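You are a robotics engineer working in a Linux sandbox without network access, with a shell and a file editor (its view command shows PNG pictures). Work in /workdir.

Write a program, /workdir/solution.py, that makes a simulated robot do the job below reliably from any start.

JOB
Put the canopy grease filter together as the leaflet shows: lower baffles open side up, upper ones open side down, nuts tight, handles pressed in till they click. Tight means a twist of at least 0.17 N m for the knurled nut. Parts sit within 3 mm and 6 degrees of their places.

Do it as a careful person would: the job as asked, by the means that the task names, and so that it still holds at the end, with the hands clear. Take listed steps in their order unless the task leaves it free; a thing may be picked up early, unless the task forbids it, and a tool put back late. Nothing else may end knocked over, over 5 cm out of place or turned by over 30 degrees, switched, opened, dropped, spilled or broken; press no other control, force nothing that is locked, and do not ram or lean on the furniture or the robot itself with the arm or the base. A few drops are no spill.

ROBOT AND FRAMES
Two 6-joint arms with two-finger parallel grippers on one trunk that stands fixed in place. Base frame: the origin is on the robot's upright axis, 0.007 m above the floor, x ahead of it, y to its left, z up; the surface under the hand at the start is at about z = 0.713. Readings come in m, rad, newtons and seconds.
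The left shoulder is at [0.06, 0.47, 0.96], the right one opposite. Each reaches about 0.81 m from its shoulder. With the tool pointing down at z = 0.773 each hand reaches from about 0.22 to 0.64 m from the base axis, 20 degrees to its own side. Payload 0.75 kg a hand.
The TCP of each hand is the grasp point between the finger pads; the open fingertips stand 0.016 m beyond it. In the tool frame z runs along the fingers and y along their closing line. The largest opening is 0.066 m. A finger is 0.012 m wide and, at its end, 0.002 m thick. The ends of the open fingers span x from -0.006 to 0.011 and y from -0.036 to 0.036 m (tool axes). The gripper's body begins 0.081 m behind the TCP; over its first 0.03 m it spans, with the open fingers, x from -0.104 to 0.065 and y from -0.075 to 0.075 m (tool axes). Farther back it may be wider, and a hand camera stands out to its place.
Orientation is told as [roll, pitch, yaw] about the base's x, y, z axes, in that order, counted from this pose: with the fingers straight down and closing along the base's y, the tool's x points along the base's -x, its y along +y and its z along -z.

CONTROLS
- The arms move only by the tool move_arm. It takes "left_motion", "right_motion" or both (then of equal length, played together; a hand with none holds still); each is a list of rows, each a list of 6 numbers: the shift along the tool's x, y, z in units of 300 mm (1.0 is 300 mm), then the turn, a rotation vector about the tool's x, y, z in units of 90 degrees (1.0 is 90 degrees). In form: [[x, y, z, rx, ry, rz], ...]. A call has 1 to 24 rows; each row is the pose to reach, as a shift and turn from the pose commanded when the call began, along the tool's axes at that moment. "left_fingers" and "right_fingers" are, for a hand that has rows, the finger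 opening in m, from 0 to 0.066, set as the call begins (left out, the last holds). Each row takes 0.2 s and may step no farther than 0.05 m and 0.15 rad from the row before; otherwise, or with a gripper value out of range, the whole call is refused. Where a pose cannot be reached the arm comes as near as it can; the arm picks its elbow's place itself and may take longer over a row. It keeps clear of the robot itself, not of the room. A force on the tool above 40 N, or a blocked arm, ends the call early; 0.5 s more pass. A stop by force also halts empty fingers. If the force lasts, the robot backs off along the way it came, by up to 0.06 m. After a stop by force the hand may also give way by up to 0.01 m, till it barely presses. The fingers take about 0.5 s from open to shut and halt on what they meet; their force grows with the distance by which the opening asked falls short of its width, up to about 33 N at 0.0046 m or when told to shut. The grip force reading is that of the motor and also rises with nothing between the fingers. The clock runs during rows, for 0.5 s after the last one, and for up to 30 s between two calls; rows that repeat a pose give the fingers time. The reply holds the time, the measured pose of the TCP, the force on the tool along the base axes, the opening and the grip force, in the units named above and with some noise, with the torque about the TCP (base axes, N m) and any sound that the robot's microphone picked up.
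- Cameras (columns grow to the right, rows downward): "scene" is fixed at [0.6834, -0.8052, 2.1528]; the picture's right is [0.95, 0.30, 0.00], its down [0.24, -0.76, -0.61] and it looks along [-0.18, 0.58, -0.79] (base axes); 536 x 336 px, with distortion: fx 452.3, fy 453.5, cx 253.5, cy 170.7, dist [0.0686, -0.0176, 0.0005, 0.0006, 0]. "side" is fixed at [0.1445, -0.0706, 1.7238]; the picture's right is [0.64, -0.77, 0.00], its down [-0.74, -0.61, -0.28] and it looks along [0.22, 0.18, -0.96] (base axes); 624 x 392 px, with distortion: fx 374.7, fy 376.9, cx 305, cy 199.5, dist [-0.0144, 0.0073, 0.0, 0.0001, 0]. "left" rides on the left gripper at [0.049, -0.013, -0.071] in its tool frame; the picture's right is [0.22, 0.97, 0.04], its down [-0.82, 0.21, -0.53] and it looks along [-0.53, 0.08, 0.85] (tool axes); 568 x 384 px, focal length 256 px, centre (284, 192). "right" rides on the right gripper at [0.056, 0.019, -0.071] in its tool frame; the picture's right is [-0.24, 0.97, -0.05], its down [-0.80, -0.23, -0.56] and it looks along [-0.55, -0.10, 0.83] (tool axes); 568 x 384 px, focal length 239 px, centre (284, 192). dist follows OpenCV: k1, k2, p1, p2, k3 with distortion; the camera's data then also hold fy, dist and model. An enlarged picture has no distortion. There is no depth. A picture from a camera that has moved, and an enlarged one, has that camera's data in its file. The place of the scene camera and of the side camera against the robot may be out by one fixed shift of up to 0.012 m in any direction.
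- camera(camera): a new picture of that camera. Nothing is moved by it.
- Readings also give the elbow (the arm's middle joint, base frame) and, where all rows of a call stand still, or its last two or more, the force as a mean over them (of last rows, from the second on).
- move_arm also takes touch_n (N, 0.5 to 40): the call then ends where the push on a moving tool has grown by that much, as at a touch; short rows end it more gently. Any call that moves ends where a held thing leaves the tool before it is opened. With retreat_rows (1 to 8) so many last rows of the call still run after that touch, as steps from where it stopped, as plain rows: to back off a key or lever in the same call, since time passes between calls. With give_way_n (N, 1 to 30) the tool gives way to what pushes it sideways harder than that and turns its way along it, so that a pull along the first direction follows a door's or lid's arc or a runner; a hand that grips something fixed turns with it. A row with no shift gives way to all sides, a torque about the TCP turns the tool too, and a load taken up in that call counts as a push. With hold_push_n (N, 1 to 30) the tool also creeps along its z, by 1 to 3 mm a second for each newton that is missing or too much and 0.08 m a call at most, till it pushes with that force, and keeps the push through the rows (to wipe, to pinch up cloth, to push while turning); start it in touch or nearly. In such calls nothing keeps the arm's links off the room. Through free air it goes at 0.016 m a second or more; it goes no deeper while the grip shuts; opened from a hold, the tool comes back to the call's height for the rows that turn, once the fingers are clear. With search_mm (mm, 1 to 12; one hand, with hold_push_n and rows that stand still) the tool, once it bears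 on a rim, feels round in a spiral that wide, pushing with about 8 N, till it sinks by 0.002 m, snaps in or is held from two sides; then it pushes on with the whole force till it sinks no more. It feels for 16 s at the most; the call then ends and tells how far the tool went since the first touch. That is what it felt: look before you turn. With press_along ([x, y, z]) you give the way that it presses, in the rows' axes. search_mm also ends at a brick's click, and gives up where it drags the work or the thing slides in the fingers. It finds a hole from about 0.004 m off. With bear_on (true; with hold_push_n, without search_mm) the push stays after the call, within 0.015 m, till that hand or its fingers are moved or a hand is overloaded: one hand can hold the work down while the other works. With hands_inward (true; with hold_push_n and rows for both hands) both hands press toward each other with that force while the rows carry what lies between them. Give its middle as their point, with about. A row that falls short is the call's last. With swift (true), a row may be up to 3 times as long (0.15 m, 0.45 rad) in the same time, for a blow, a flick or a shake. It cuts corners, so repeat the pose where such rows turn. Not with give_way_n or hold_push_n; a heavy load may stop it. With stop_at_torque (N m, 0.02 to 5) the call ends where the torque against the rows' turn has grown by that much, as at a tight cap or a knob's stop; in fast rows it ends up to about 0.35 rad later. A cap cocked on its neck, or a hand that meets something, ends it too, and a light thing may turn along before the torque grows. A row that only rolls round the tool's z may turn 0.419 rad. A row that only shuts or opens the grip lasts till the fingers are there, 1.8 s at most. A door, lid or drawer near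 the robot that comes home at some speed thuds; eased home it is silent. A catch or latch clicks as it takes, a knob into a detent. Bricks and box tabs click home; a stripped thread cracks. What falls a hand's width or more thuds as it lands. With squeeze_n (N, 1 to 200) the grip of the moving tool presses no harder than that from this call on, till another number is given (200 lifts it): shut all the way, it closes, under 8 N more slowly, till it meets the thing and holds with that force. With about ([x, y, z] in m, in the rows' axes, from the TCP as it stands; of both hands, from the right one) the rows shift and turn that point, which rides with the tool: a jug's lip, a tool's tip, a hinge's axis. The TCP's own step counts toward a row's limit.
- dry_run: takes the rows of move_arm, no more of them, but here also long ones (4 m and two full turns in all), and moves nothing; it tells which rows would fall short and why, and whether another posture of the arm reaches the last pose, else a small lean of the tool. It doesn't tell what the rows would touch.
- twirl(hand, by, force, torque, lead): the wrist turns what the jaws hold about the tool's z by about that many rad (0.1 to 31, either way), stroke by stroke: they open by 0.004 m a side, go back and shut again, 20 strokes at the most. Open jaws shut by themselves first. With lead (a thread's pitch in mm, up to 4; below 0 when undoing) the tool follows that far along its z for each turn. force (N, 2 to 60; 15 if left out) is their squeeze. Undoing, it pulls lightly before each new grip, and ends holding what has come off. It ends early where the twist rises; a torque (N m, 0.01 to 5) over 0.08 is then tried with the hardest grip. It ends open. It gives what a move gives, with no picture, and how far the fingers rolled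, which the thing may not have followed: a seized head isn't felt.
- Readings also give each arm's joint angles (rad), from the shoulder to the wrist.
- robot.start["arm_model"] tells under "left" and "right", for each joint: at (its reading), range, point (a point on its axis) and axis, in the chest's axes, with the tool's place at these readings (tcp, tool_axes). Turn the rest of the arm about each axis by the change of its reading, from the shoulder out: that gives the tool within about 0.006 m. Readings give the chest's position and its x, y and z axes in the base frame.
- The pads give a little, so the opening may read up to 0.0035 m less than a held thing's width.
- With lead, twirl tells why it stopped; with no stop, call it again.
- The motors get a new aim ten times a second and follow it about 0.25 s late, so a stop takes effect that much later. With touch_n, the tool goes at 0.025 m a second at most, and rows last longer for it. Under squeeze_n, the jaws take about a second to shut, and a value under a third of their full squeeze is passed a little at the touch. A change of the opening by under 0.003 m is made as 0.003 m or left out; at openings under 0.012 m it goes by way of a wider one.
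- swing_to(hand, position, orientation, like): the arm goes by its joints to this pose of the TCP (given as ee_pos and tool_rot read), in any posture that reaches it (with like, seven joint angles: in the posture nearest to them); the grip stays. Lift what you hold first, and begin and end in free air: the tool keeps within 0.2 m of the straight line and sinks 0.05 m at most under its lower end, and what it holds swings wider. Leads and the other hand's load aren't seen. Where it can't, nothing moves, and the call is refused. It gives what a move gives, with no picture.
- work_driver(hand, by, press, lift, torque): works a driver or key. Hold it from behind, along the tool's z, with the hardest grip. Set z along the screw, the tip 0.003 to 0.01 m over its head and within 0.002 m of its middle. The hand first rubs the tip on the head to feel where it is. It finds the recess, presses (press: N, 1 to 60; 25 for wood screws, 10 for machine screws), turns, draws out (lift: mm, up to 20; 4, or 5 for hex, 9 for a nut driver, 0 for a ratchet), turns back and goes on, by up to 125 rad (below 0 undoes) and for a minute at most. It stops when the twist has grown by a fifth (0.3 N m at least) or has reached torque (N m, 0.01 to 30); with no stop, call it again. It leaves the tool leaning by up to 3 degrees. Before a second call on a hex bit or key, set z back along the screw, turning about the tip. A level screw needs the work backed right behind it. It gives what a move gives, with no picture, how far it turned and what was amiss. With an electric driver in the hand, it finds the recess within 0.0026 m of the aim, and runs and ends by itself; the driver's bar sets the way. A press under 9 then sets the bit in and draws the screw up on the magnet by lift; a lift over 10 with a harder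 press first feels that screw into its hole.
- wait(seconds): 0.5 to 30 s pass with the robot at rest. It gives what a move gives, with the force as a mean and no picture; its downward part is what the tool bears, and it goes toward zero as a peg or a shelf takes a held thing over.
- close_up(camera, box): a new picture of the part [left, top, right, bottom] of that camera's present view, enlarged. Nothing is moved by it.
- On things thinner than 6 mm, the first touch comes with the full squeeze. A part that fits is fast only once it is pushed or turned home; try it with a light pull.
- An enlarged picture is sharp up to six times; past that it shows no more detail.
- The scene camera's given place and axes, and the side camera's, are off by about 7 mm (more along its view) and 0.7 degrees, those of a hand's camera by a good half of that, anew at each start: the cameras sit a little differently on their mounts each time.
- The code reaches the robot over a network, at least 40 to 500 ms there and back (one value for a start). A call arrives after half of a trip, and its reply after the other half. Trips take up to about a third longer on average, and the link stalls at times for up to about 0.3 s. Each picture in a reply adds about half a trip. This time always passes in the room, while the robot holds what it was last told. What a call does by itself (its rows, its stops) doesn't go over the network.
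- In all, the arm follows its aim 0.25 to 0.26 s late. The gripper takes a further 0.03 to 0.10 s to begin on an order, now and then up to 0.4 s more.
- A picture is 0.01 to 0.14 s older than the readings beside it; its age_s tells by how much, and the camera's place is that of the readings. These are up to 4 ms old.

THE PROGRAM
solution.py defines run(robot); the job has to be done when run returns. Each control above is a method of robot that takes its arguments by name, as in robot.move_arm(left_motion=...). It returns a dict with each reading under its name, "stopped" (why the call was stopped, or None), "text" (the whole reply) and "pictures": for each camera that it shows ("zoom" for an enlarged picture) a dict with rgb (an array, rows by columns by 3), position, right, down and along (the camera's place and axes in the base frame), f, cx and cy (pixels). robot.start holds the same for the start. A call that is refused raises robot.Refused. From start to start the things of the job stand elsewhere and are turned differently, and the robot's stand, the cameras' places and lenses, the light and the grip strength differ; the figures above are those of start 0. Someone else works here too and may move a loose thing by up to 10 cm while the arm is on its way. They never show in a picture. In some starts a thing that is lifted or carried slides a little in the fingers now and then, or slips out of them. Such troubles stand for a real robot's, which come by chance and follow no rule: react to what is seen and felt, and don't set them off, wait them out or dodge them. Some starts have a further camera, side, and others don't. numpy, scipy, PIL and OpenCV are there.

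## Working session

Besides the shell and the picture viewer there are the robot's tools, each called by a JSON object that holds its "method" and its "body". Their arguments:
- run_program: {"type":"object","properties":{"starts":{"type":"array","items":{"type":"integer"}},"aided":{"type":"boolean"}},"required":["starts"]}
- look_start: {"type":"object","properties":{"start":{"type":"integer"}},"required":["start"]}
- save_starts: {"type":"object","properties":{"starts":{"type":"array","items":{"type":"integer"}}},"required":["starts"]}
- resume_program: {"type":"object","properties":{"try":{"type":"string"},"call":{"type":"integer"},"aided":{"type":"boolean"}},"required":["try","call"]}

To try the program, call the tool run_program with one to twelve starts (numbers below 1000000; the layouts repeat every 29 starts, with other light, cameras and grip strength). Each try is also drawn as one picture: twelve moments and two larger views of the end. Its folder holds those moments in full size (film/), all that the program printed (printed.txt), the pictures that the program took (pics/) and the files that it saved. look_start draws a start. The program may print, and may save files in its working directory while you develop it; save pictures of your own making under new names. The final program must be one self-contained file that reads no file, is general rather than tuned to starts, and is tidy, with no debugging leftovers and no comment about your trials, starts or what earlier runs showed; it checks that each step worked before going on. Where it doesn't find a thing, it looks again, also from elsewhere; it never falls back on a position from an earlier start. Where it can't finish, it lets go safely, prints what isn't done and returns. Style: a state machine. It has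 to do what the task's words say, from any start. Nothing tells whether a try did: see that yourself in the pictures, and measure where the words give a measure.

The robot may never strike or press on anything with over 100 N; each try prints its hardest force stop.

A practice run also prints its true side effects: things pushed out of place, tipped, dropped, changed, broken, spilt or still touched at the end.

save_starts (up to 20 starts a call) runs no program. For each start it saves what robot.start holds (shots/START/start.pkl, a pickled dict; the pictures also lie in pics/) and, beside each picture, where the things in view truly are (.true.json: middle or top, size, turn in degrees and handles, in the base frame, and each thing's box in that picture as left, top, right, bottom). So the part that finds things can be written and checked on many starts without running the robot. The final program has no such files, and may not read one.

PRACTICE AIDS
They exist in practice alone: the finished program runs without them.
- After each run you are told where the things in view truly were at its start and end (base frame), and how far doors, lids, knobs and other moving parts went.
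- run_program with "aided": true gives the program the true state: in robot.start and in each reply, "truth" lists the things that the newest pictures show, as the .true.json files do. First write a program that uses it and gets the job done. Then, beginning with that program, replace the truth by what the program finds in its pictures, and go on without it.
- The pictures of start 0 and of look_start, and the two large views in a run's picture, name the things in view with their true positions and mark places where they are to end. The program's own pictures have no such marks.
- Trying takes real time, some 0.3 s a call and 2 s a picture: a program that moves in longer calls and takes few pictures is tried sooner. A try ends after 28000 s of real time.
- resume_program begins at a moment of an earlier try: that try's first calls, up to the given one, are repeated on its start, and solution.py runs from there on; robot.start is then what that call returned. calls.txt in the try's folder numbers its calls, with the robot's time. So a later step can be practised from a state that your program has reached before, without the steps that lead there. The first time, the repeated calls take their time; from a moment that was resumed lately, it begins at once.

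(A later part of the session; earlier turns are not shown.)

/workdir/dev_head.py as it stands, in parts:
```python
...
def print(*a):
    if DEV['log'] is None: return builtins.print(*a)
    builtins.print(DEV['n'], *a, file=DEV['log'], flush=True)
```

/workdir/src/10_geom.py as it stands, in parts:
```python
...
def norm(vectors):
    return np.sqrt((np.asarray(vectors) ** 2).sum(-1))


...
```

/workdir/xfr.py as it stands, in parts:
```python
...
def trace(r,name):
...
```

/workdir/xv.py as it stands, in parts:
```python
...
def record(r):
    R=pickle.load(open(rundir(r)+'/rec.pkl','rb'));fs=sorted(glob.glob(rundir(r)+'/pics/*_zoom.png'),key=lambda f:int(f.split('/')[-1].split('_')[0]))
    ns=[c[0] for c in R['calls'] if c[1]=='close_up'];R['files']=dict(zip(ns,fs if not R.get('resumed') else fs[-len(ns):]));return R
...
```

View /workdir/tmp/a.png

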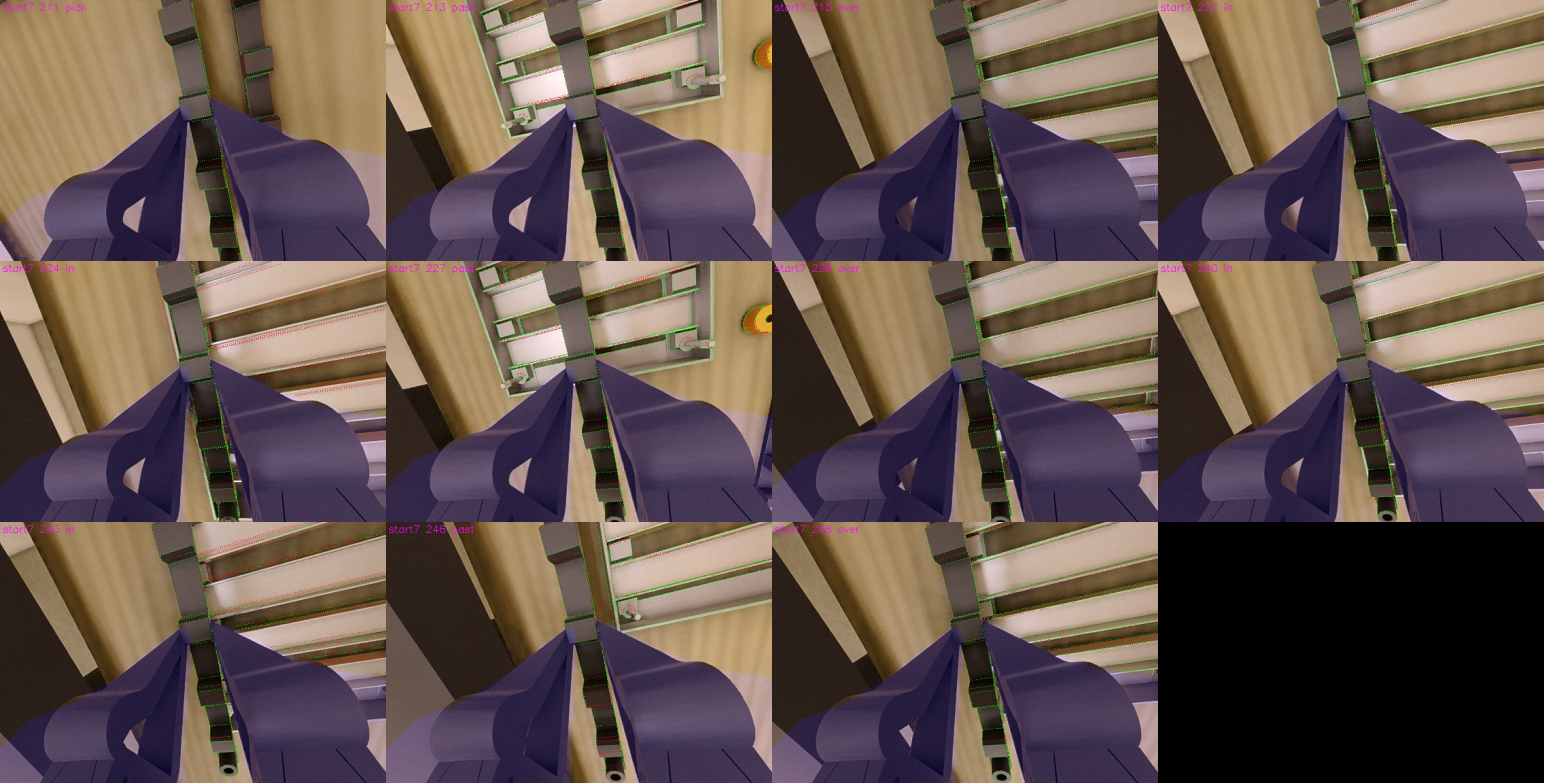

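```bash
cd /workdir && python - <<'EOF'
from xfr import *
for r,rs in (('024_start7',((682,699),(786,801))),):
    a,T=trace(r,'left');R={c[0]:c[3] for c in record(r)['calls']}
    for lo,hi in rs:
        print(' | '.join('%d q%.3f e%.0f T%.2f w%.1f F%.0f'%(t['n'],t['q'][5],(t['c'][-1,5]-t['q'][5])*1e3,R[t['n']]['left_wrist_torque'][2],t['w']*1e3,norm(t['F'][:2])) for t in T if lo<=t['n']<=hi))
print(R[684]['text'][:400]);print(R[897]['text'][:200],R[896]['right_grip_width'],R[897]['right_grip_width'],R[898]['right_grip_width'],R[895]['right_wrist_torque'],R[896]['right_wrist_torque'])
EOF
```

```text
682 q-2.781 e12 T0.01 w22.5 F9 | 683 q-2.581 e12 T0.04 w22.5 F9 | 684 q2.008 e823 T-0.25 w22.5 F3 | 685 q2.002 e41 T0.14 w22.3 F2 | 686 q2.034 e44 T0.14 w22.3 F1 | 687 q2.064 e48 T0.26 w22.3 F1 | 688 q2.096 e52 T0.23 w22.3 F1 | 689 q2.134 e49 T0.26 w22.3 F2 | 690 q2.169 e49 T0.32 w22.3 F3 | 691 q2.200 e52 T0.32 w22.3 F2 | 692 q2.249 e39 T0.11 w22.1 F4 | 693 q2.277 e46 T0.17 w21.8 F3 | 694 q2.328 e30 T0.10 w21.4 F3 | 695 q2.355 e38 T0.17 w21.4 F5 | 696 q2.387 e40 T0.22 w21.2 F3 | 697 q2.417 e45 T0.23 w21.2 F3 | 698 q2.447 e50 T0.28 w21.2 F2 | 699 q2.468 e29 T0.03 w31.3 F1
786 q-2.794 e33 T-0.03 w22.5 F2 | 787 q-2.613 e52 T0.07 w22.5 F2 | 788 q1.741 e1098 T-0.07 w22.5 F2 | 789 q1.723 e53 T0.10 w22.5 F1 | 790 q1.754 e57 T0.09 w22.5 F2 | 791 q1.784 e62 T0.08 w22.5 F2 | 792 q1.825 e56 T0.11 w22.5 F2 | 793 q1.859 e57 T0.09 w22.5 F2 | 794 q1.892 e60 T0.11 w22.5 F2 | 795 q1.920 e66 T0.17 w22.5 F2 | 796 q1.958 e64 T0.15 w22.5 F3 | 797 q1.987 e69 T0.25 w22.3 F2 | 798 q2.023 e68 T0.16 w22.5 F4 | 799 q2.056 e70 T0.22 w22.5 F4 | 800 q2.079 e82 T0.33 w22.5 F2 | 801 q2.094 e67 T0.09 w32.3 F1
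t: 1060.7
left_ee_pos: [0.4703, 0.2815, 0.7921]
left_tool_rot: [-0.026, 0.042, -2.499]
left_ft_force: [0.9, 2.4, 0.7]
left_wrist_torque: [-0.09, -0.2, -0.25]
left_grip_width: 0.0225
left_grip_force: 30.3
left_joint angles: [0.452, 0.588, 0.0, 1.646, -0.063, 0.913, -2.009]
left_elbow: [0.254, 0.3761, 1.1769]
right_ee_pos: [0.3073, -0.4627, 0.9997]
right_tool_rot: [0.077, 0.051, -0.049]
right_ft_for
t: 1364.6
left_ee_pos: [0.3181, 0.4745, 0.9936]
left_tool_rot: [0.047, 0.001, -0.04]
left_ft_force: [2.6, -0.1, 3.0]
left_wrist_torque: [0.0, 0.18, 0.0]
left_grip_width: 0.0328
left_grip_force: 0.1
le 0.0153 0.0 0.0199 [0.36, -0.21, -0.1] [-0.08, -0.01, 0.21]
```

```bash
cd /workdir && wc -l src/*.py && cat mk.sh && cat e5.py && cat ed.py && cat src/10_geom.py src/20_shape.py src/30_parts.py
```

```text
   121 src/10_geom.py
   139 src/20_shape.py
    92 src/30_parts.py
   305 src/40_vision.py
   166 src/50_find.py
   229 src/55_table.py
   279 src/60_arm.py
   163 src/70_survey.py
   184 src/75_plan.py
    88 src/80_handle.py
   202 src/85_fit.py
   208 src/90_job.py
  2176 total
cat dev_head.py src/*.py dev_tail.py e0.py "$@" > solution.py
def main(robot):
    J, state = begin(robot)
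    J.__dict__.setdefault('setbacks', 0); J.__dict__.setdefault('moves', 0); J.views = J.views or []
    out = []
    while state:
        try: state = state()
        except (Trouble, robot.Refused) as t:
            out.append('%d %s' % (DEV['n'], ('DROP ' + J.part.kind) if 'left the tool' in str(t) else str(t)[4:44])); state = J.after(t)
            if len(out) > 14 or J.setbacks > 4: state = J.report
        if state and state.__name__ in ('choose', 'review'): snap(); checkpoint(J, state)
    builtins.print('; '.join(out)); builtins.print('FITTED', len(J.table.fitted))
import glob
def F(n): return glob.glob(f'src/{n}_*.py')[0] if isinstance(n,int) else n
def sub(f,a,b):
    f=F(f);s=open(f).read(); assert s.count(a)==1,(f,s.count(a),a); open(f,'w').write(s.replace(a,b))
def redef(f,name,new):
    """replace a def (by its first line's start) with new text"""
    f=F(f);L=open(f).read().split('\n');i=[k for k,l in enumerate(L) if l.lstrip().startswith('def %s('%name)];assert len(i)==1,(name,i);i=i[0]
    ind=len(L[i])-len(L[i].lstrip());j=i+1
    while j<len(L) and (not L[j].strip() or len(L[j])-len(L[j].lstrip())>ind): j+=1
    k=j
    while not L[j-1].strip(): j-=1
    L[i:(j if new else k)]=new.strip('\n').split('\n') if new else [];open(f,'w').write('\n'.join(L))
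import collections
import copy
import functools
import itertools

import cv2
import numpy as np
from scipy.linalg import block_diag
from scipy.spatial.transform import Rotation

cv2.setNumThreads(1)

MM = 0.001
DEG = np.pi / 180
UP = np.array([0.0, 0.0, 1.0])
RANDOM = np.random.default_rng(0)


# ---------------------------------------------------------------------------
# Rigid motions. A pose is a 4 x 4 matrix; a step is a shift and a rotation
# vector, both along the base axes, about the pose's own origin.
# ---------------------------------------------------------------------------

def turn(vector):
    vector = np.asarray(vector, float)
    return cv2.Rodrigues(vector)[0] if vector.ndim == 1 else Rotation.from_rotvec(vector).as_matrix()


def turn_vector(matrix):
    return Rotation.from_matrix(matrix).as_rotvec()


def rot_x(angle):
    return turn(np.multiply.outer(angle, [1, 0, 0]))


def rot_y(angle):
    return turn(np.multiply.outer(angle, [0, 1, 0]))


def rot_z(angle):
    return turn(np.multiply.outer(angle, [0, 0, 1]))


def pose(position=(0, 0, 0), rotation=np.eye(3)):
    result = np.zeros((*np.broadcast_shapes(np.shape(position)[:-1], np.shape(rotation)[:-2]), 4, 4))
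    result[..., :3, :3], result[..., :3, 3], result[..., 3, 3] = rotation, position, 1
    return result


def inv(place):
    return pose(-place[:3, :3].T @ place[:3, 3], place[:3, :3].T)


def apply(place, points):
    return np.asarray(points, float) @ place[:3, :3].T + place[:3, 3]


def carried(places, points):
    """The points as each of many poses would carry them."""
    return np.asarray(points) @ places[..., :3, :3].swapaxes(-1, -2) + places[..., None, :3, 3]


def stepped(place, step):
    return pose(place[:3, 3] + step[:3], turn(step[3:]) @ place[:3, :3])


def step_between(start, end):
    return np.r_[end[:3, 3] - start[:3, 3], turn_vector(end[:3, :3] @ start[:3, :3].T)]


def shifted(place, shift):
    return pose(place[:3, 3] + shift, place[:3, :3])


def raised(place, height):
    return shifted(place, height * UP)


def heading(place):
    return np.arctan2(place[1, 0], place[0, 0])


def levelled(rotation):
    """The nearest rotation that has one of its axes upright."""
    axis = np.abs(rotation[2]).argmax()
    lean = cross(rotation[:, axis] * np.sign(rotation[2, axis]), UP)
    return turn(unit(lean) * np.arcsin(norm(lean))) @ rotation


def wrap(angle, period=2 * np.pi):
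    return (angle + period / 2) % period - period / 2


def norm(vectors):
    return np.sqrt((np.asarray(vectors) ** 2).sum(-1))


def unit(vectors):
    return vectors / np.maximum(norm(vectors), 1e-12)[..., None]


def cross(a, b):
    return np.stack([a[..., 1] * b[..., 2] - a[..., 2] * b[..., 1],
                     a[..., 2] * b[..., 0] - a[..., 0] * b[..., 2],
                     a[..., 0] * b[..., 1] - a[..., 1] * b[..., 0]], -1)


def lever(offset):
    """Maps a step about one point to the same motion told about point + offset."""
    x, y, z = offset
    result = np.eye(6)
    result[:3, 3:] = [[0, z, -y], [-z, 0, x], [y, -x, 0]]
    return result


def spread(shift_mm, turn_deg, axes=None):
    """Covariance of a step, from its standard deviations along the given axes."""
    sigma = np.r_[np.ones(3) * shift_mm * MM, np.ones(3) * turn_deg * DEG]
    root = np.kron(np.eye(2), np.eye(3) if axes is None else axes) * sigma
    return root @ root.T


# ---------------------------------------------------------------------------
# Shapes: unions of convex prisms, with sample points along their real edges.
# ---------------------------------------------------------------------------

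class Prism:
    """A convex outline (mm, counter-clockwise) drawn out along one axis; it may taper to another."""

    def __init__(self, outline, low, high, axis=2, smooth=False, taper=None):
        order = [(axis + 1) % 3, (axis + 2) % 3, axis]
        bottom, top = np.zeros((2, len(outline), 3))
        bottom[:, order] = np.c_[np.array(outline), np.full(len(outline), low)] * MM
        top[:, order] = np.c_[np.array(outline if taper is None else taper), np.full(len(outline), high)] * MM
        cap = np.eye(3)[axis]
        sides = unit(cross(np.roll(bottom, -1, 0) - bottom, top - bottom))
        self.corners = np.r_[bottom, top]
        self.bounds = self.corners.min(0), self.corners.max(0)
        self.normals = np.r_[sides, [cap, -cap]]
        self.offsets = np.r_[(sides * bottom).sum(1), high * MM, -low * MM]
        self.square = np.abs(self.normals).max(1).min() > 0.9999
        self.edges = []
        for i, side in enumerate(sides):
            j = (i + 1) % len(sides)
            self.edges += [(bottom[i], bottom[j], side, -cap, False),
                           (top[i], top[j], side, cap, False),
                           (bottom[i], top[i], side, sides[i - 1], smooth)]

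    def contains(self, points):
        return (points @ self.normals.T < self.offsets).all(-1)


def box(x, y, z):
    (x0, x1), (y0, y1) = sorted(x), sorted(y)
    return Prism([(x0, y0), (x1, y0), (x1, y1), (x0, y1)], *sorted(z))


def circle(x, y, radius, count):
    angles = (np.arange(count) + 0.5) * 2 * np.pi / count
    radius = radius * 1.5 / (0.5 + np.cos(np.pi / count))
    return np.c_[x + radius * np.cos(angles), y + radius * np.sin(angles)]


def cylinder(x, y, radius, z, count=12):
    return Prism(circle(x, y, radius, count), *z, smooth=True)


def hole(x, y, radius, z, facing=1):
    rim = np.c_[circle(x, y, radius, 12), np.full(12, z)] * MM
    inward = unit(np.array([x, y, z]) * MM - (rim + np.roll(rim, -1, 0)) / 2)
    return [(a, b, facing * UP, unit(facing * UP + 0.01 * side), False)
            for a, b, side in zip(rim, np.roll(rim, -1, 0), inward)]


def tooth(middle, width, low, high, bevel):
    left, right = middle - width / 2, middle + width / 2
    return np.array([(left, low), (right, low), (right, high - bevel), (right - bevel, high),
                     (left + bevel, high), (left, high - bevel)])


def chamfered(x, y, cut):
    (x0, x1), (y0, y1) = x, y
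    return [(x0 + cut, y0), (x1 - cut, y0), (x1, y0 + cut), (x1, y1 - cut),
            (x1 - cut, y1), (x0 + cut, y1), (x0, y1 - cut), (x0, y0 + cut)]


class Shape:
    """A rounded shape shows no edges but its silhouette; the bulk is what a hand has to keep clear of."""

    def __init__(self, solids, holes=(), spacing=1.5 * MM, rounded=False, bulk=None):
        self.solids = solids
        corners = np.concatenate([s.corners for s in solids])
        self.low, self.high = corners.min(0), corners.max(0)
        self.corners = np.array(list(itertools.product(*zip(self.low, self.high))))
        self.boxes = np.float32([s.bounds for s in solids])
        self.bulk = np.float32([s.bounds for s in bulk] if bulk else [(self.low, self.high)])
        edges = [e for s in solids for e in s.edges]
        solid_edges = len(edges)
        edges += [e for rim in holes for e in rim]
        start, end, first, second, smooth = map(np.array, zip(*edges))
        counts = np.maximum(1, np.round(norm(end - start) / spacing)).astype(int)
        edge = np.repeat(np.arange(len(edges)), counts)
        share = np.concatenate([(np.arange(n) + 0.5) / n for n in counts])
        points = start[edge] + share[:, None] * (end - start)[edge]
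        along = unit(end - start)[edge]
        real = (edge >= solid_edges) | self.creased(points, first[edge], cross(along, first[edge]))
        self.edge, self.share = edge[real], share[real]
        self.start, self.end = start, end
        self.points, self.along = points[real], along[real]
        self.first, self.second, self.smooth = first[self.edge], second[self.edge], smooth[self.edge] | rounded

    def creased(self, points, u, v):
        """False where the union of the solids is flat or closed round an edge."""
        angles = (np.arange(16) + 0.5) * np.pi / 8
        ring = points[:, None] + 0.1 * MM * (np.cos(angles)[:, None] * u[:, None]
                                             + np.sin(angles)[:, None] * v[:, None])
        inside = np.zeros(ring.shape[:2], bool)
        for solid, (low, high) in zip(self.solids, self.boxes):
            near = ((points > low - MM) & (points < high + MM)).all(1)
            inside[near] |= solid.contains(ring[near])
        return inside.sum(1) % 8 != 0

    def hides(self, points, eye):
        """Which points are hidden from the eye; all in the shape's own axes."""
        hidden = np.zeros(len(points), bool)
        rays = unit(eye - points) + 1e-9
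        points = points + 0.4 * MM * rays
        a, b = (self.low - points) / rays, (self.high - points) / rays
        near = np.flatnonzero(np.maximum(np.minimum(a, b).max(1), 0) < np.maximum(a, b).min(1))
        if not len(near):
            return hidden
        points, rays = points[near], rays[near]
        enter, leave = np.float32(0), np.float32(9)
        for k, (start, ray) in enumerate(zip(points.T.astype(np.float32), rays.T.astype(np.float32))):
            a, b = (self.boxes[:, :, k].T[:, :, None] - start) / ray
            enter, leave = np.maximum(enter, np.minimum(a, b)), np.minimum(leave, np.maximum(a, b))
        for solid, struck in zip(self.solids, leave - enter > 0.1 * MM):
            index = np.flatnonzero(struck)
            if len(index) and not solid.square:
                rate = rays[index] @ solid.normals.T
                reach = (solid.offsets - points[index] @ solid.normals.T) / rate
                depth = np.where(rate > 0, reach, 9).min(1) - np.where(rate < 0, reach, 0).max(1)
                index = index[depth > 0.1 * MM]
            hidden[near[index]] = True
        return hidden

    def distance(self, points):
        """How far points lie from the bulk; below zero inside."""
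        def from_box(points, low, high):
            x, y, z = (np.maximum(low[k] - points[..., k], points[..., k] - high[k]) for k in range(3))
            outside = np.sqrt(np.maximum(x, 0) ** 2 + np.maximum(y, 0) ** 2 + np.maximum(z, 0) ** 2)
            return outside + np.minimum(np.maximum(np.maximum(x, y), z), 0)

        result = from_box(points, self.low, self.high)
        near = result < 25 * MM
        if len(self.bulk) > 1 and near.any():
            points = points[near]
            result[near] = np.min([from_box(points, *bounds) for bounds in self.bulk], 0)
        return result


# ---------------------------------------------------------------------------
# The kit, in mm. Each part has its origin under its middle and its length
# along x; the frame has its baffles along x.
# ---------------------------------------------------------------------------

SIDES = (-1, 1)
PITCH = 48
STUD_X, STUD_Y, STUD_TOP = 85, 125, 49.5
PIN_X = 35


def frame_shape():
    main, details, rows = [], [], []
    for a in SIDES:
        main += [box((a * 100, a * 97), (-142, 142), (0, 27.7)), box((-100, 100), (a * 142, a * 139), (0, 27.7)),
                 box((a * 73, a * 100), (-142, 142), (0, 2)), box((-100, 100), (a * 118, a * 142), (0, 2))]
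        main += [cylinder(a * STUD_X, b * STUD_Y, 3, (16, STUD_TOP - 1)) for b in SIDES]
        details += [cylinder(a * STUD_X, b * STUD_Y, 6.1, (2, 16)) for b in SIDES]
        details += [Prism(tooth((k - 2.5) * PITCH, 16.4, 2, 15.2, 2), *sorted((a * 76, a * 94)), axis=0)
                    for k in range(6)]
        rows.append(box((a * 76, a * 94), (-130, 130), (0, 15.2)))
    return Shape(main + details, bulk=main + rows)


def baffle_shape():
    wall = np.array([(13.9, 0.3), (14.75, 0.3), (15, 14), (13.9, 14)])
    return Shape([box((-96.2, 96.2), (-13.9, 13.9), (0.3, 1.1))] + [Prism(wall[::a] * [a, 1], -96.2, 96.2, axis=0) for a in SIDES])


def comb_shape():
    teeth = [Prism(tooth((k - 2) * PITCH, 16.4, 4, 17.6, 2)[::-1, ::-1], -9, 9, axis=1) for k in range(5)]
    sleeves = [cylinder(a * STUD_Y, 0, 7.8, (4, 18), 16) for a in SIDES]
    return Shape([box((-137, 137), (-9, 9), (0, 4)), *teeth, *sleeves],
                 [hole(a * STUD_Y, 0, 4.1, 18) for a in SIDES])


def strip_shape():
    return Shape([box((-137, 137), (-9, 9), (0, 8))],
                 [hole(a * x, 0, radius, 8) for a in SIDES for x, radius in ((STUD_Y, 3.75), (PIN_X, 3.5))])


def nut_shape():
    return Shape([cylinder(0, 0, 11.2, (0, 11.8), 24)], [hole(0, 0, 3.25, 11.8)], 0.8 * MM)


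def handle_shape():
    bar = Prism(chamfered((-5, 5), (17.5, 27.5), 1.2), -40.2, 40.2, axis=0)
    posts = [Prism(chamfered((a * PIN_X - 5, a * PIN_X + 5), (-5, 5), 0.4), 0, 19) for a in SIDES]
    pins = [cylinder(a * PIN_X, 0, 2.9, (-6, 0)) for a in SIDES]
    return Shape([bar, *posts, *pins], spacing=MM, rounded=True, bulk=[bar, *posts, *pins])


def block_shape():
    return Shape([box((-50, 50), (-30, 30), (0, 10))], [hole(a * PIN_X, b * 18, 4, 10) for a in SIDES for b in SIDES])


def finger_shape(opening, sections):
    """Both fingers in the tool's axes; a section gives z, the ends in x, and the faces in y."""
    def outline(section, side):
        _, x0, x1, *faces = section
        y0, y1 = sorted(side * (y + opening / 2 / MM) for y in faces)
        return [(x0, y0), (x1, y0), (x1, y1), (x0, y1)]

    return Shape([Prism(outline(back, side), back[0], front[0], taper=outline(front, side))
                  for side in SIDES for front, back in zip(sections, sections[1:])], spacing=0.7 * MM, rounded=True)


FINGER = [(16, -1.5, 8.45, -0.08, 1.6), (-30, -17.75, 17.3, 4.4, 22.4), (-43, -22.5, 22, 5.5, 28),
          (-52, -26, 29, 6, 30), (-81, -36, 29, 7, 36)]

SHAPES = {"frame": frame_shape(), "baffle": baffle_shape(), "comb": comb_shape(), "strip": strip_shape(),
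          "nut": nut_shape(), "handle": handle_shape(), "block": block_shape()}

UPSIDE_DOWN = pose([0, 0, 14 * MM], rot_x(np.pi))


def seat_at(x, y, z, degrees=0):
    return pose(np.array([x, y, z]) * MM, rot_z(degrees * DEG))


# The leaflet's steps. A part meets its guides at the entry height over its seat, and is held down to the release height.
Step = collections.namedtuple("Step", "name kind seats entry release")
STEPS = [
    Step("lower baffles", "baffle", [seat_at(0, k * PITCH, 2) for k in range(-2, 3)], 26 * MM, 2 * MM),
    Step("combs", "comb", [seat_at(a * STUD_X, 0, 16, 90) for a in SIDES], 34 * MM, 6 * MM),
    Step("upper baffles", "baffle", [seat_at(0, (k + 0.5) * PITCH, 20.5) @ UPSIDE_DOWN for k in range(-2, 2)], 14 * MM, 0),
    Step("clamp strips", "strip", [seat_at(a * STUD_X, 0, 34.5, 90) for a in SIDES], 15.5 * MM, MM),
    Step("nuts", "nut", [seat_at(a * STUD_X, b * STUD_Y, 42.5) for a in SIDES for b in SIDES], 9 * MM, 8 * MM),
    Step("handles", "handle", [seat_at(a * STUD_X, 0, 42.5, 90) for a in SIDES], 7 * MM, 3 * MM),
]
```

```bash
cd /workdir && cat src/40_vision.py src/50_find.py
```

```text
# ---------------------------------------------------------------------------
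# Vision: the edges of the shapes are fitted to the edges in the pictures.
# ---------------------------------------------------------------------------

class Body:
    def __init__(self, kind, place, shape=None):
        self.kind, self.shape, self.pose = kind, shape or SHAPES[kind], place
        self.riders = {}

    def move_to(self, place):
        self.pose = place
        for rider, seat in self.riders.items():
            rider.pose = place @ seat

    @property
    def middle(self):
        return apply(self.pose, (self.shape.low + self.shape.high) / 2)

    @property
    def core(self):
        """Points along the body's middle line."""
        half = (self.shape.high[0] - self.shape.low[0]) / 2 - 6 * MM
        return self.middle + np.outer(np.linspace(-half, half, int(half / (4 * MM)) + 1), self.pose[:3, 0])

    @property
    def corners(self):
        return apply(self.pose, self.shape.corners)

    @property
    def skin(self):
        """Points along the long edges of the box round the body."""
        return np.concatenate(np.linspace(self.corners[:4], self.corners[4:], len(self.core) + 1))

    @property
    def upright(self):
        return self.pose[2, 2] > 0.7

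    def top_near(self, point):
        skin = self.skin
        apart = np.abs((skin - point) @ self.pose[:3, 0])
        return skin[apart < apart.min() + 10 * MM, 2].max()

    def distance(self, points):
        return self.shape.distance(apply(inv(self.pose), points))


def resting(kind, roll, pitch=0.0, height=0.0):
    """The pose of a part that lies so over the origin, with its lowest corner at this height."""
    body = Body(kind, pose(rotation=rot_y(pitch) @ rot_x(roll)))
    return shifted(body.pose, -np.r_[body.middle[:2], body.corners[:, 2].min() - height])


class View:
    """A picture without distortion and the pose of the camera that took it."""

    def __init__(self, picture, place=None):
        self.rgb = np.ascontiguousarray(picture["rgb"])
        self.focal = picture["f"]
        self.centre = np.array([picture["cx"], picture["cy"]]) - 0.5
        self.size = np.array(self.rgb.shape[1::-1])
        self.pose = camera_pose(picture) if place is None else place
        self.free = np.ones(self.rgb.shape[:2], np.uint8)
        self.tone = np.log(cv2.GaussianBlur(self.rgb.astype(np.float32), (0, 0), 0.6) + 25)
        self.edges = self.distances = None

    def project(self, points):
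        local = (points - self.pose[:3, 3]) @ self.pose[:3, :3]
        return self.centre + self.focal * local[..., :2] / np.maximum(local[..., 2:], 0.005)

    def rays(self, pixels):
        local = (np.asarray(pixels) - self.centre) / self.focal
        return local @ self.pose[:3, :2].T + self.pose[:3, 2]

    def on_level(self, pixels, height):
        rays = self.rays(pixels)
        return self.pose[:3, 3] + rays * (height - self.pose[2, 3]) / np.minimum(rays[..., 2:], -1e-3)

    def shows(self, pixels, margin=3):
        inside = ((pixels >= margin) & (pixels <= self.size - 1 - margin)).all(-1)
        column, row = np.clip(pixels[inside], 0, self.size - 1).astype(int).T
        inside[inside] = self.free[row, column] > 0
        return inside

    def sample(self, pixels, image=None):
        pixels = pixels.astype(np.float32)
        return cv2.remap(self.tone if image is None else image, pixels[..., 0], pixels[..., 1],
                         cv2.INTER_LINEAR, borderMode=cv2.BORDER_REPLICATE)

    def gradient(self, points, directions):
        """How far each point's picture moves along a direction, per metre that it is shifted."""
        local = (points - self.pose[:3, 3]) @ self.pose[:3, :3]
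        slope = np.c_[directions, -(directions * local[:, :2]).sum(1) / local[:, 2]]
        return (slope * self.focal / local[:, 2:]) @ self.pose[:3, :3].T


def camera_pose(picture):
    u, _, v = np.linalg.svd(np.c_[picture["right"], picture["down"], picture["along"]])
    return pose(picture["position"], u @ v)


class Outline:
    """Points on the edges of a body that a view should show, and what it shows near them."""

    def __init__(self, view, body, others=(), gap=4.0, margin=3):
        self.view, self.body = view, body
        shape = body.shape
        eye = apply(inv(body.pose), view.pose[:3, 3])
        sight = eye - shape.points
        first = np.einsum("ij,ij->i", sight, shape.first) > 0
        second = np.einsum("ij,ij->i", sight, shape.second) > 0
        index = np.flatnonzero(np.where(shape.smooth, first ^ second, first | second))
        pixels = view.project(apply(body.pose, shape.points[index]))
        shown = view.shows(pixels, margin)
        index, pixels = index[shown], pixels[shown]
        run = view.project(apply(body.pose, shape.points[index] + 1.5 * MM * shape.along[index])) - pixels
        kept = np.flatnonzero(np.diff(np.cumsum(np.minimum(norm(run), gap)) // gap, prepend=0) > 0)
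        kept = kept[~shape.hides(shape.points[index[kept]], eye)]
        for other in others:
            if other is not body and len(kept):
                back = inv(other.pose)
                points = apply(back @ body.pose, shape.points[index[kept]])
                kept = kept[~other.shape.hides(points, apply(back, view.pose[:3, 3]))]
        self.index, self.pixels = index[kept], pixels[kept]
        self.local = shape.points[self.index]
        self.run = unit(run[kept])
        self.across = self.run[:, ::-1] * [1, -1]
        self.rim = (first ^ second)[self.index]

    def __len__(self):
        return len(self.index)

    def search(self, reach):
        """Finds the contrast steps within so many pixels across each point."""
        steps = np.arange(-reach - 2, reach + 3.0)
        line = self.pixels[:, None] + steps[:, None] * self.across[:, None]
        profile = sum(self.view.sample(line + k * self.run[:, None]) for k in (-1.5, 0, 1.5)) / 3
        change = profile[:, 2:] - profile[:, :-2]
        grey = change.mean(2, keepdims=True)
        contrast = np.sqrt(grey[..., 0] ** 2 + 2 * ((change - grey) ** 2).sum(2))
        before, here, after = contrast[:, :-2], contrast[:, 1:-1], contrast[:, 2:]
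        peak = (here > before) & (here >= after)
        self.found = steps[2:-2] + np.where(peak, 0.5 * (after - before) / (2 * here - before - after + 1e-9), 0)
        self.strength = peak * np.clip((here - 0.02) / (here + 0.06), 0, 1)
        return self

    def residuals(self, sigma):
        """Weights, distances to the edges found, and their slopes for a step about the base's origin."""
        points = apply(self.body.pose, self.local)
        moved = ((self.view.project(points) - self.pixels) * self.across).sum(1)
        distance = self.found - moved[:, None]
        vote = self.strength * np.exp(-0.5 * (distance / sigma) ** 2)
        total = vote.sum(1)
        slope = self.view.gradient(points, self.across)
        return total / (total + 0.25), (vote * distance).sum(1) / (total + 1e-9), np.c_[slope, cross(points, slope)]

    def support(self, sigma=1.0):
        """For each point, how well the picture bears it out (0 to 1)."""
        if not len(self):
            return np.zeros(0)
        self.search(int(2 * sigma) + 1)
        return (np.minimum(2 * self.strength, 1) * np.exp(-0.5 * (self.found / sigma) ** 2)).max(1)


class Unknown:
    """Views or bodies that may be off by one common step about a pivot."""

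    def __init__(self, members, covariance, pivot=None):
        self.members = members if isinstance(members, list) else [members]
        self.pivot = np.array(self.members[0].pose[:3, 3] if pivot is None else pivot)
        self.prior = self.covariance = covariance
        self.total = np.zeros(6)

    def move(self, step):
        motion = stepped(pose(self.pivot), step) @ pose(-self.pivot)
        for member in self.members:
            member.pose = motion @ member.pose
        self.pivot = self.pivot + step[:3]
        self.total = self.total + step

    def slopes(self, outline, slopes):
        sign = (outline.body in self.members) - (outline.view in self.members)
        return sign * slopes @ lever(-self.pivot)


def fit(views, bodies, unknowns, others=(), sigmas=(4, 2, 1, 0.7), gap=4.0):
    """Moves the unknowns till the bodies' edges lie on those in the views."""
    others = list(dict.fromkeys([*bodies, *others]))
    size = 6 * len(unknowns)
    prior = np.zeros((size, size))
    for k, unknown in enumerate(unknowns):
        prior[6 * k:6 * k + 6, 6 * k:6 * k + 6] = np.linalg.inv(unknown.prior)
    for sigma in sigmas:
        outlines = [Outline(v, b, others, max(gap, 1.5 * sigma)) for v in views for b in bodies]
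        outlines = [o.search(int(2.5 * sigma) + 1) for o in outlines if len(o)]
        for _ in range(5):
            matrix, pull = prior.copy(), -prior @ np.concatenate([u.total for u in unknowns])
            for outline in outlines:
                weight, distance, slopes = outline.residuals(sigma)
                slopes = np.concatenate([u.slopes(outline, slopes) for u in unknowns], 1)
                weighted = slopes.T * weight / (2 * sigma) ** 2
                matrix += weighted @ slopes
                pull += weighted @ distance
            for unknown, step in zip(unknowns, np.linalg.solve(matrix, pull).reshape(-1, 6)):
                unknown.move(1.3 * step)
    covariance = np.linalg.inv(matrix)
    for k, unknown in enumerate(unknowns):
        unknown.covariance = covariance[6 * k:6 * k + 6, 6 * k:6 * k + 6]


def agreement(views, bodies, others=(), sigma=1.0):
    """Share of the bodies' edges that the views bear out, and the number of points tried."""
    others = list(dict.fromkeys([*bodies, *others]))
    support = np.concatenate([Outline(v, b, others).support(sigma) for v in views for b in bodies])
    return support.sum() / (len(support) + 3), len(support)


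def edge_distances(view):
    """At half size and for eight directions: how many pixels away the nearest such edge is."""
    if view.distances is None:
        tone = cv2.resize(view.tone, None, fx=0.5, fy=0.5, interpolation=cv2.INTER_AREA)
        grey = tone.mean(2, keepdims=True)
        tone = 1000 * (grey + 2 * (tone - grey))
        dx, dy = cv2.Sobel(tone, -1, 1, 0), cv2.Sobel(tone, -1, 0, 1)
        edges = cv2.Canny(dx.astype(np.int16), dy.astype(np.int16), 250, 500, L2gradient=True) > 0
        edges &= view.free[::2, ::2][:edges.shape[0], :edges.shape[1]] > 0
        sector = np.arctan2(2 * (dx * dy).sum(2), (dx * dx - dy * dy).sum(2)) * 4 / np.pi
        view.distances = np.array([
            cv2.distanceTransform(np.uint8(~(edges & (np.abs(wrap(sector - k, 8)) < 1))), cv2.DIST_L2, 3)
            for k in range(8)]) * 2
    return view.distances


def hunt(views, bodies, unknown, others=(), tries=1500):
    """Coarse search over all that the unknown may be off by; returns the best few steps."""
    others = list(dict.fromkeys([*bodies, *others]))
    random = np.random.default_rng(0)
    outlines = [o for o in (Outline(v, b, others, 6.0) for v in views for b in bodies) if len(o)]
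    if not outlines:
        return [np.zeros(6)]
    stride = sum(map(len, outlines)) // 160 + 1
    terms = []
    for outline in outlines:
        view, points = outline.view, apply(outline.body.pose, outline.local[::stride])
        sector = np.round(np.arctan2(*outline.across[::stride].T[::-1]) * 8 / np.pi).astype(int) % 8
        slopes = [unknown.slopes(outline, np.c_[np.tile(axis, (len(points), 1)), cross(points, axis)])
                  for axis in view.pose[:3, :3].T]
        terms.append((view, sector, apply(inv(view.pose), points).T.astype(np.float32), np.float32(slopes)))

    def score(steps, blur):
        total = 0
        for view, sector, local, slopes in terms:
            x, y, z = local[:, :, None] + slopes @ steps.T.astype(np.float32)
            scale = np.float32(view.focal / 2) / np.maximum(z, np.float32(0.005))
            distances = edge_distances(view)
            column = (x * scale + np.float32(view.centre[0] / 2 + 0.25)).astype(np.int32)
            row = (y * scale + np.float32(view.centre[1] / 2 + 0.25)).astype(np.int32)
            inside = (column >= 0) & (column < distances.shape[2] - 1) & (row >= 0) & (row < distances.shape[1] - 1)
            column, row = column * inside, row * inside
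            inside &= view.free[2 * row, 2 * column] > 0
            near = 1 / (1 + (distances[sector[:, None], row, column] / np.float32(blur)) ** 2)
            total = total + np.where(inside, near, np.float32(0.4)).sum(0)
        return total

    root = np.linalg.cholesky(unknown.prior)
    motion = np.concatenate([(v.focal * (s[:2] - s[2] * (p[:2] / p[2])[..., None]) / p[2][:, None]).reshape(-1, 6)
                             for v, _, p, s in terms]) @ root
    sway, axes = np.linalg.eigh(2 * motion.T @ motion / len(motion))
    sway = np.sqrt(np.maximum(sway, 1e-9))
    draws = random.normal(size=(tries, 6)) * 1.2
    draws[0] = 0
    blur = max(sway.max() / 4, 3.0)
    while True:
        merit = score(draws @ axes.T @ root.T, blur) - 0.5 * (draws ** 2).sum(1)
        best = []
        for _ in range(12):
            best.append(draws[merit.argmax()])
            merit[norm((draws - best[-1]) * sway) < max(blur, 4)] -= 1000
        if blur < 1.6:
            return [root @ axes @ draw for draw in best[:3]]
        draws = np.repeat(best, 40, 0) + random.normal(size=(480, 6)) * np.minimum(0.5, 0.6 * blur / sway)
        draws[::40] = best
        blur *= 0.75


def locate(views, bodies, unknown, others=(), tries=1500, keep=2):
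    """Coarse search and fit in one; returns the agreement and the number of points behind it."""
    poses, pivot = [m.pose for m in unknown.members], unknown.pivot
    results = []
    for step in hunt(views, bodies, unknown, others, tries)[:keep]:
        for member, place in zip(unknown.members, poses):
            member.pose = place
        unknown.pivot, unknown.total = pivot, np.zeros(6)
        unknown.move(step)
        fit(views, bodies, [unknown], others, (2.5, 1.2), 7.0)
        share = agreement(views, bodies, others)[0]
        results.append((share, [m.pose for m in unknown.members], unknown.pivot, unknown.total))
        if share > 0.7:
            break
    _, poses, unknown.pivot, unknown.total = max(results, key=lambda result: result[0])
    for member, place in zip(unknown.members, poses):
        member.pose = place
    fit(views, bodies, [unknown], others, (0.8,))
    return agreement(views, bodies, others)


# ---------------------------------------------------------------------------
# Finding parts. The edges of many views are laid onto level planes, where
# those of that height add up; matches in them are then tried on the views.
# ---------------------------------------------------------------------------

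CELL = 1.5 * MM


def edge_pixels(view):
    """The view's edge pixels, the direction in which each edge runs, and its strength."""
    if view.edges is None:
        grey = view.tone.mean(2, keepdims=True)
        tone = cv2.GaussianBlur(1000 * (grey + 2 * (view.tone - grey)), (0, 0), 0.7)
        dx, dy = cv2.Scharr(tone, -1, 1, 0, scale=0.25), cv2.Scharr(tone, -1, 0, 1, scale=0.25)
        edges = cv2.Canny(dx.astype(np.int16), dy.astype(np.int16), 150, 300, L2gradient=True)
        found = np.nonzero(edges * view.free)
        sine, cosine = (cv2.GaussianBlur(x.sum(2), (0, 0), 1.2)[found] for x in (2 * dx * dy, dx * dx - dy * dy))
        angle, size = np.arctan2(sine, cosine) / 2, np.hypot(sine, cosine) ** 0.5
        view.edges = np.c_[found[::-1]], np.c_[-np.sin(angle), np.cos(angle)], size / (size + 200)
    return view.edges


class Evidence:
    def __init__(self, views, low, high, level):
        self.low, self.planes = np.asarray(low), {}
        self.size = ((np.asarray(high) - self.low) / CELL / 4).astype(int) * 4
        grid = np.stack(np.meshgrid(*[np.arange(1.5, n, 4) for n in self.size]), -1) * CELL + self.low
        grid = np.dstack([grid, np.full(grid.shape[:2], level + 10 * MM)])
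        cover, records = 0, []
        for view in views:
            cover = cover + sharpness(view.pose, view.focal, grid) * view.shows(view.project(grid), 0)
            pixels, run, strength = edge_pixels(view)
            points = view.on_level(pixels, level)
            run = (view.on_level(pixels + run / np.abs(run).max(1, keepdims=True), level) - points) @ [1, 1j, 0]
            vote = strength * sharpness(view.pose, view.focal, points) * np.minimum(np.abs(run) / CELL, 3) * np.exp(2j * np.angle(run))
            records.append((points, (view.pose[:3, 3] - points) / (view.pose[2, 3] - level), vote))
        self.points, self.rise, self.votes = map(np.concatenate, zip(*records))
        self.cover = cv2.resize(np.float32(cover), tuple(self.size))

    def cells(self, points):
        column, row = np.moveaxis(np.clip((points[..., :2] - self.low) / CELL + 0.5, 0, self.size - 1).astype(int), -1, 0)
        return row * self.size[0] + column

    def plane(self, height):
        """Per cell, the mean edge at this height, as a complex number at twice the edge's angle."""
        key = round((height - self.points[0, 2]) / (2 * MM))
        if key not in self.planes:
            cells = self.cells(self.points + key * 2 * MM * self.rise)
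            total = np.dstack([np.bincount(cells, part, self.size.prod()).reshape(self.size[::-1])
                               for part in (self.votes.real, self.votes.imag)]).astype(np.float32)
            total[[0, -1]] = total[:, [0, -1]] = 0
            self.planes[key] = cv2.GaussianBlur(total, (0, 0), 1.0) * 2.5 / (self.cover[..., None] + 0.1)
        return self.planes[key]

    def matches(self, body, count):
        """The best merits and places for a body, which is given as it lies but at x = y = 0."""
        shape = body.shape
        points, along = apply(body.pose, shape.points), shape.along @ body.pose[:3, :3].T
        up = body.pose[2, :3]
        shown = (np.abs(along[:, 2]) < 0.5) & ((shape.first @ up > 0.1) != (shape.second @ up > 0.1))
        shown |= np.minimum(shape.first @ up, shape.second @ up) > 0.99
        shown &= ~shape.hides(shape.points, 9 * up)
        points, angles = points[shown], np.angle(along[shown] @ [1, 1j, 0])
        flat = points @ [1, 1j, 0]
        weights = np.where(np.abs(np.cos(angles)) < 0.7, 2.5 if np.ptp(points[:, 0]) > 0.15 else 1, 1)
        order = np.argsort(np.angle(flat - flat.mean()))
        chosen = order[np.searchsorted(np.cumsum(weights[order]), (np.arange(90) + 0.5) / 90 * weights.sum())]

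        def merit(origins, yaws, chosen):
            total = 0
            for k in chosen:
                spot = origins + flat[k] * yaws
                cells = self.cells(np.stack([spot.real, spot.imag], -1))
                edge = self.plane(points[k, 2]).view(np.complex64).ravel()[cells]
                total = total + np.clip((edge * (yaws * yaws * np.exp(2j * angles[k])).conj()).real, -0.1, 0.5)
            return total / len(chosen)

        origins, yaws = [], []
        for anchor in chosen[7::15]:
            plane = cv2.GaussianBlur(self.plane(points[anchor, 2]), (0, 0), 1.0).view(np.complex64)[..., 0]
            rows, columns = np.nonzero(np.abs(self.plane(points[anchor, 2]).view(np.complex64)[..., 0]) > 0.3)
            for side in SIDES:
                yaws.append(side * np.exp(1j * (np.angle(plane[rows, columns]) / 2 - angles[anchor])))
                origins.append(self.low @ [1, 1j] + (columns + 1j * rows) * CELL - flat[anchor] * yaws[-1])
        origins, yaws = np.concatenate(origins), np.concatenate(yaws)
        best = np.argsort(-merit(origins, yaws, chosen[::5]))[:3000]
        origins, yaws = origins[best], yaws[best]
        merits = merit(origins, yaws, chosen)
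        places = []
        while len(places) < count and len(merits) and merits.max() > 0.15:
            k = merits.argmax()
            places.append((merits[k], pose((origins[k].real, origins[k].imag, 0), rot_z(np.angle(yaws[k]))) @ body.pose))
            apart = (origins + flat.mean() * yaws - origins[k] - flat.mean() * yaws[k]) / yaws[k]
            merits[(np.abs(apart.real) < 0.4 * np.ptp(points[:, 0])) & (np.abs(apart.imag) < 6 * MM)] = 0
        return places


def sharpness(camera, focal, points):
    """From 0 to 1: how finely a camera shows a level surface at these points."""
    sight = camera[..., :3, 3] - points
    grain = norm(sight) ** 2 / np.maximum(sight[..., 2], MM) / focal
    return 1 / (1 + (grain / (1.5 * MM)) ** 3)


def best_views(views, body, count=5):
    points = apply(body.pose, body.shape.points[::len(body.shape.points) // 40])
    worth = np.array([(sharpness(view.pose, view.focal, points) * view.shows(view.project(points))).mean() for view in views])
    return [views[k] for k in np.argsort(-worth)[:count] if worth[k] > max(0.1, 0.3 * worth.max())]


def tinted(view, kind):
    """For handles, the view with all but blue left out."""
    if kind != "handle":
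        return view
    if not hasattr(view, "blue"):
        view.blue = copy.copy(view)
        view.blue.tone = np.dstack([np.clip(view.tone[..., 2] - view.tone[..., 0], 0.15, 0.6)] * 3)
        view.blue.edges = view.blue.distances = None
    view.blue.pose = view.pose
    return view.blue


def coverage(views, points):
    """For each point, by how many sharp views it is shown."""
    return sum((sharpness(view.pose, view.focal, points) * view.shows(view.project(points), 8) for view in views),
               np.zeros(len(points)))


def unexplained(view, bodies):
    """The view without the edges that these bodies account for."""
    pixels, run, strength = edge_pixels(view)
    known = np.zeros((*view.free.shape, 2), np.float32)
    for outline in (Outline(view, body, gap=3.0) for body in bodies):
        column, row = np.round(outline.pixels).astype(int).T
        known[row, column] = ((outline.run @ [[1], [1j]]) ** 2).view(float)
    known = cv2.blur(known, (5, 5))[pixels[:, 1], pixels[:, 0]] @ [25, 25j]
    new = (known.conj() * (run @ [1, 1j]) ** 2).real < 0.9
    result = copy.copy(view)
    result.edges = pixels[new], run[new], strength[new]
    return result


def likeness(views, body, others, sigma=1.3):
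    """From 0 to 1: how well the views bear out both the long and the short edges of a body."""
    outlines = [Outline(tinted(view, body.kind), body, others) for view in views]
    support = np.concatenate([outline.support(sigma) for outline in outlines])
    along = np.abs(body.shape.along[np.concatenate([outline.index for outline in outlines])])
    return np.sqrt(np.prod([support[group].sum() / (group.sum() + 2) for group in (along[:, :2] > 0.7).T]))


def relief(view, baffle, others):
    """How unevenly a baffle's top is shaded when seen from the side; None if the view can't tell."""
    x, y = np.meshgrid(np.arange(-80, 81, 8) * MM, np.arange(-10, 11) * MM)
    top = apply(baffle.pose, np.dstack([x, y, np.full(x.shape, baffle.shape.high[2] * baffle.upright)]))
    pixels, eye = view.project(top), view.pose[:3, 3]
    shown = view.shows(pixels)
    for other in others:
        back = inv(other.pose)
        shown &= ~other.shape.hides(apply(back, top.reshape(-1, 3) - 2 * MM * UP), apply(back, eye)).reshape(x.shape)
    _, aside, above = apply(inv(baffle.pose), eye)
    if shown.all(0).sum() < 5 or not 0.4 < abs(aside / above) < 1.7:
        return None
    profile = view.sample(pixels[:, shown.all(0)]).mean(2)
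    return np.ptp(np.median(profile - profile.mean(0), 1))
```

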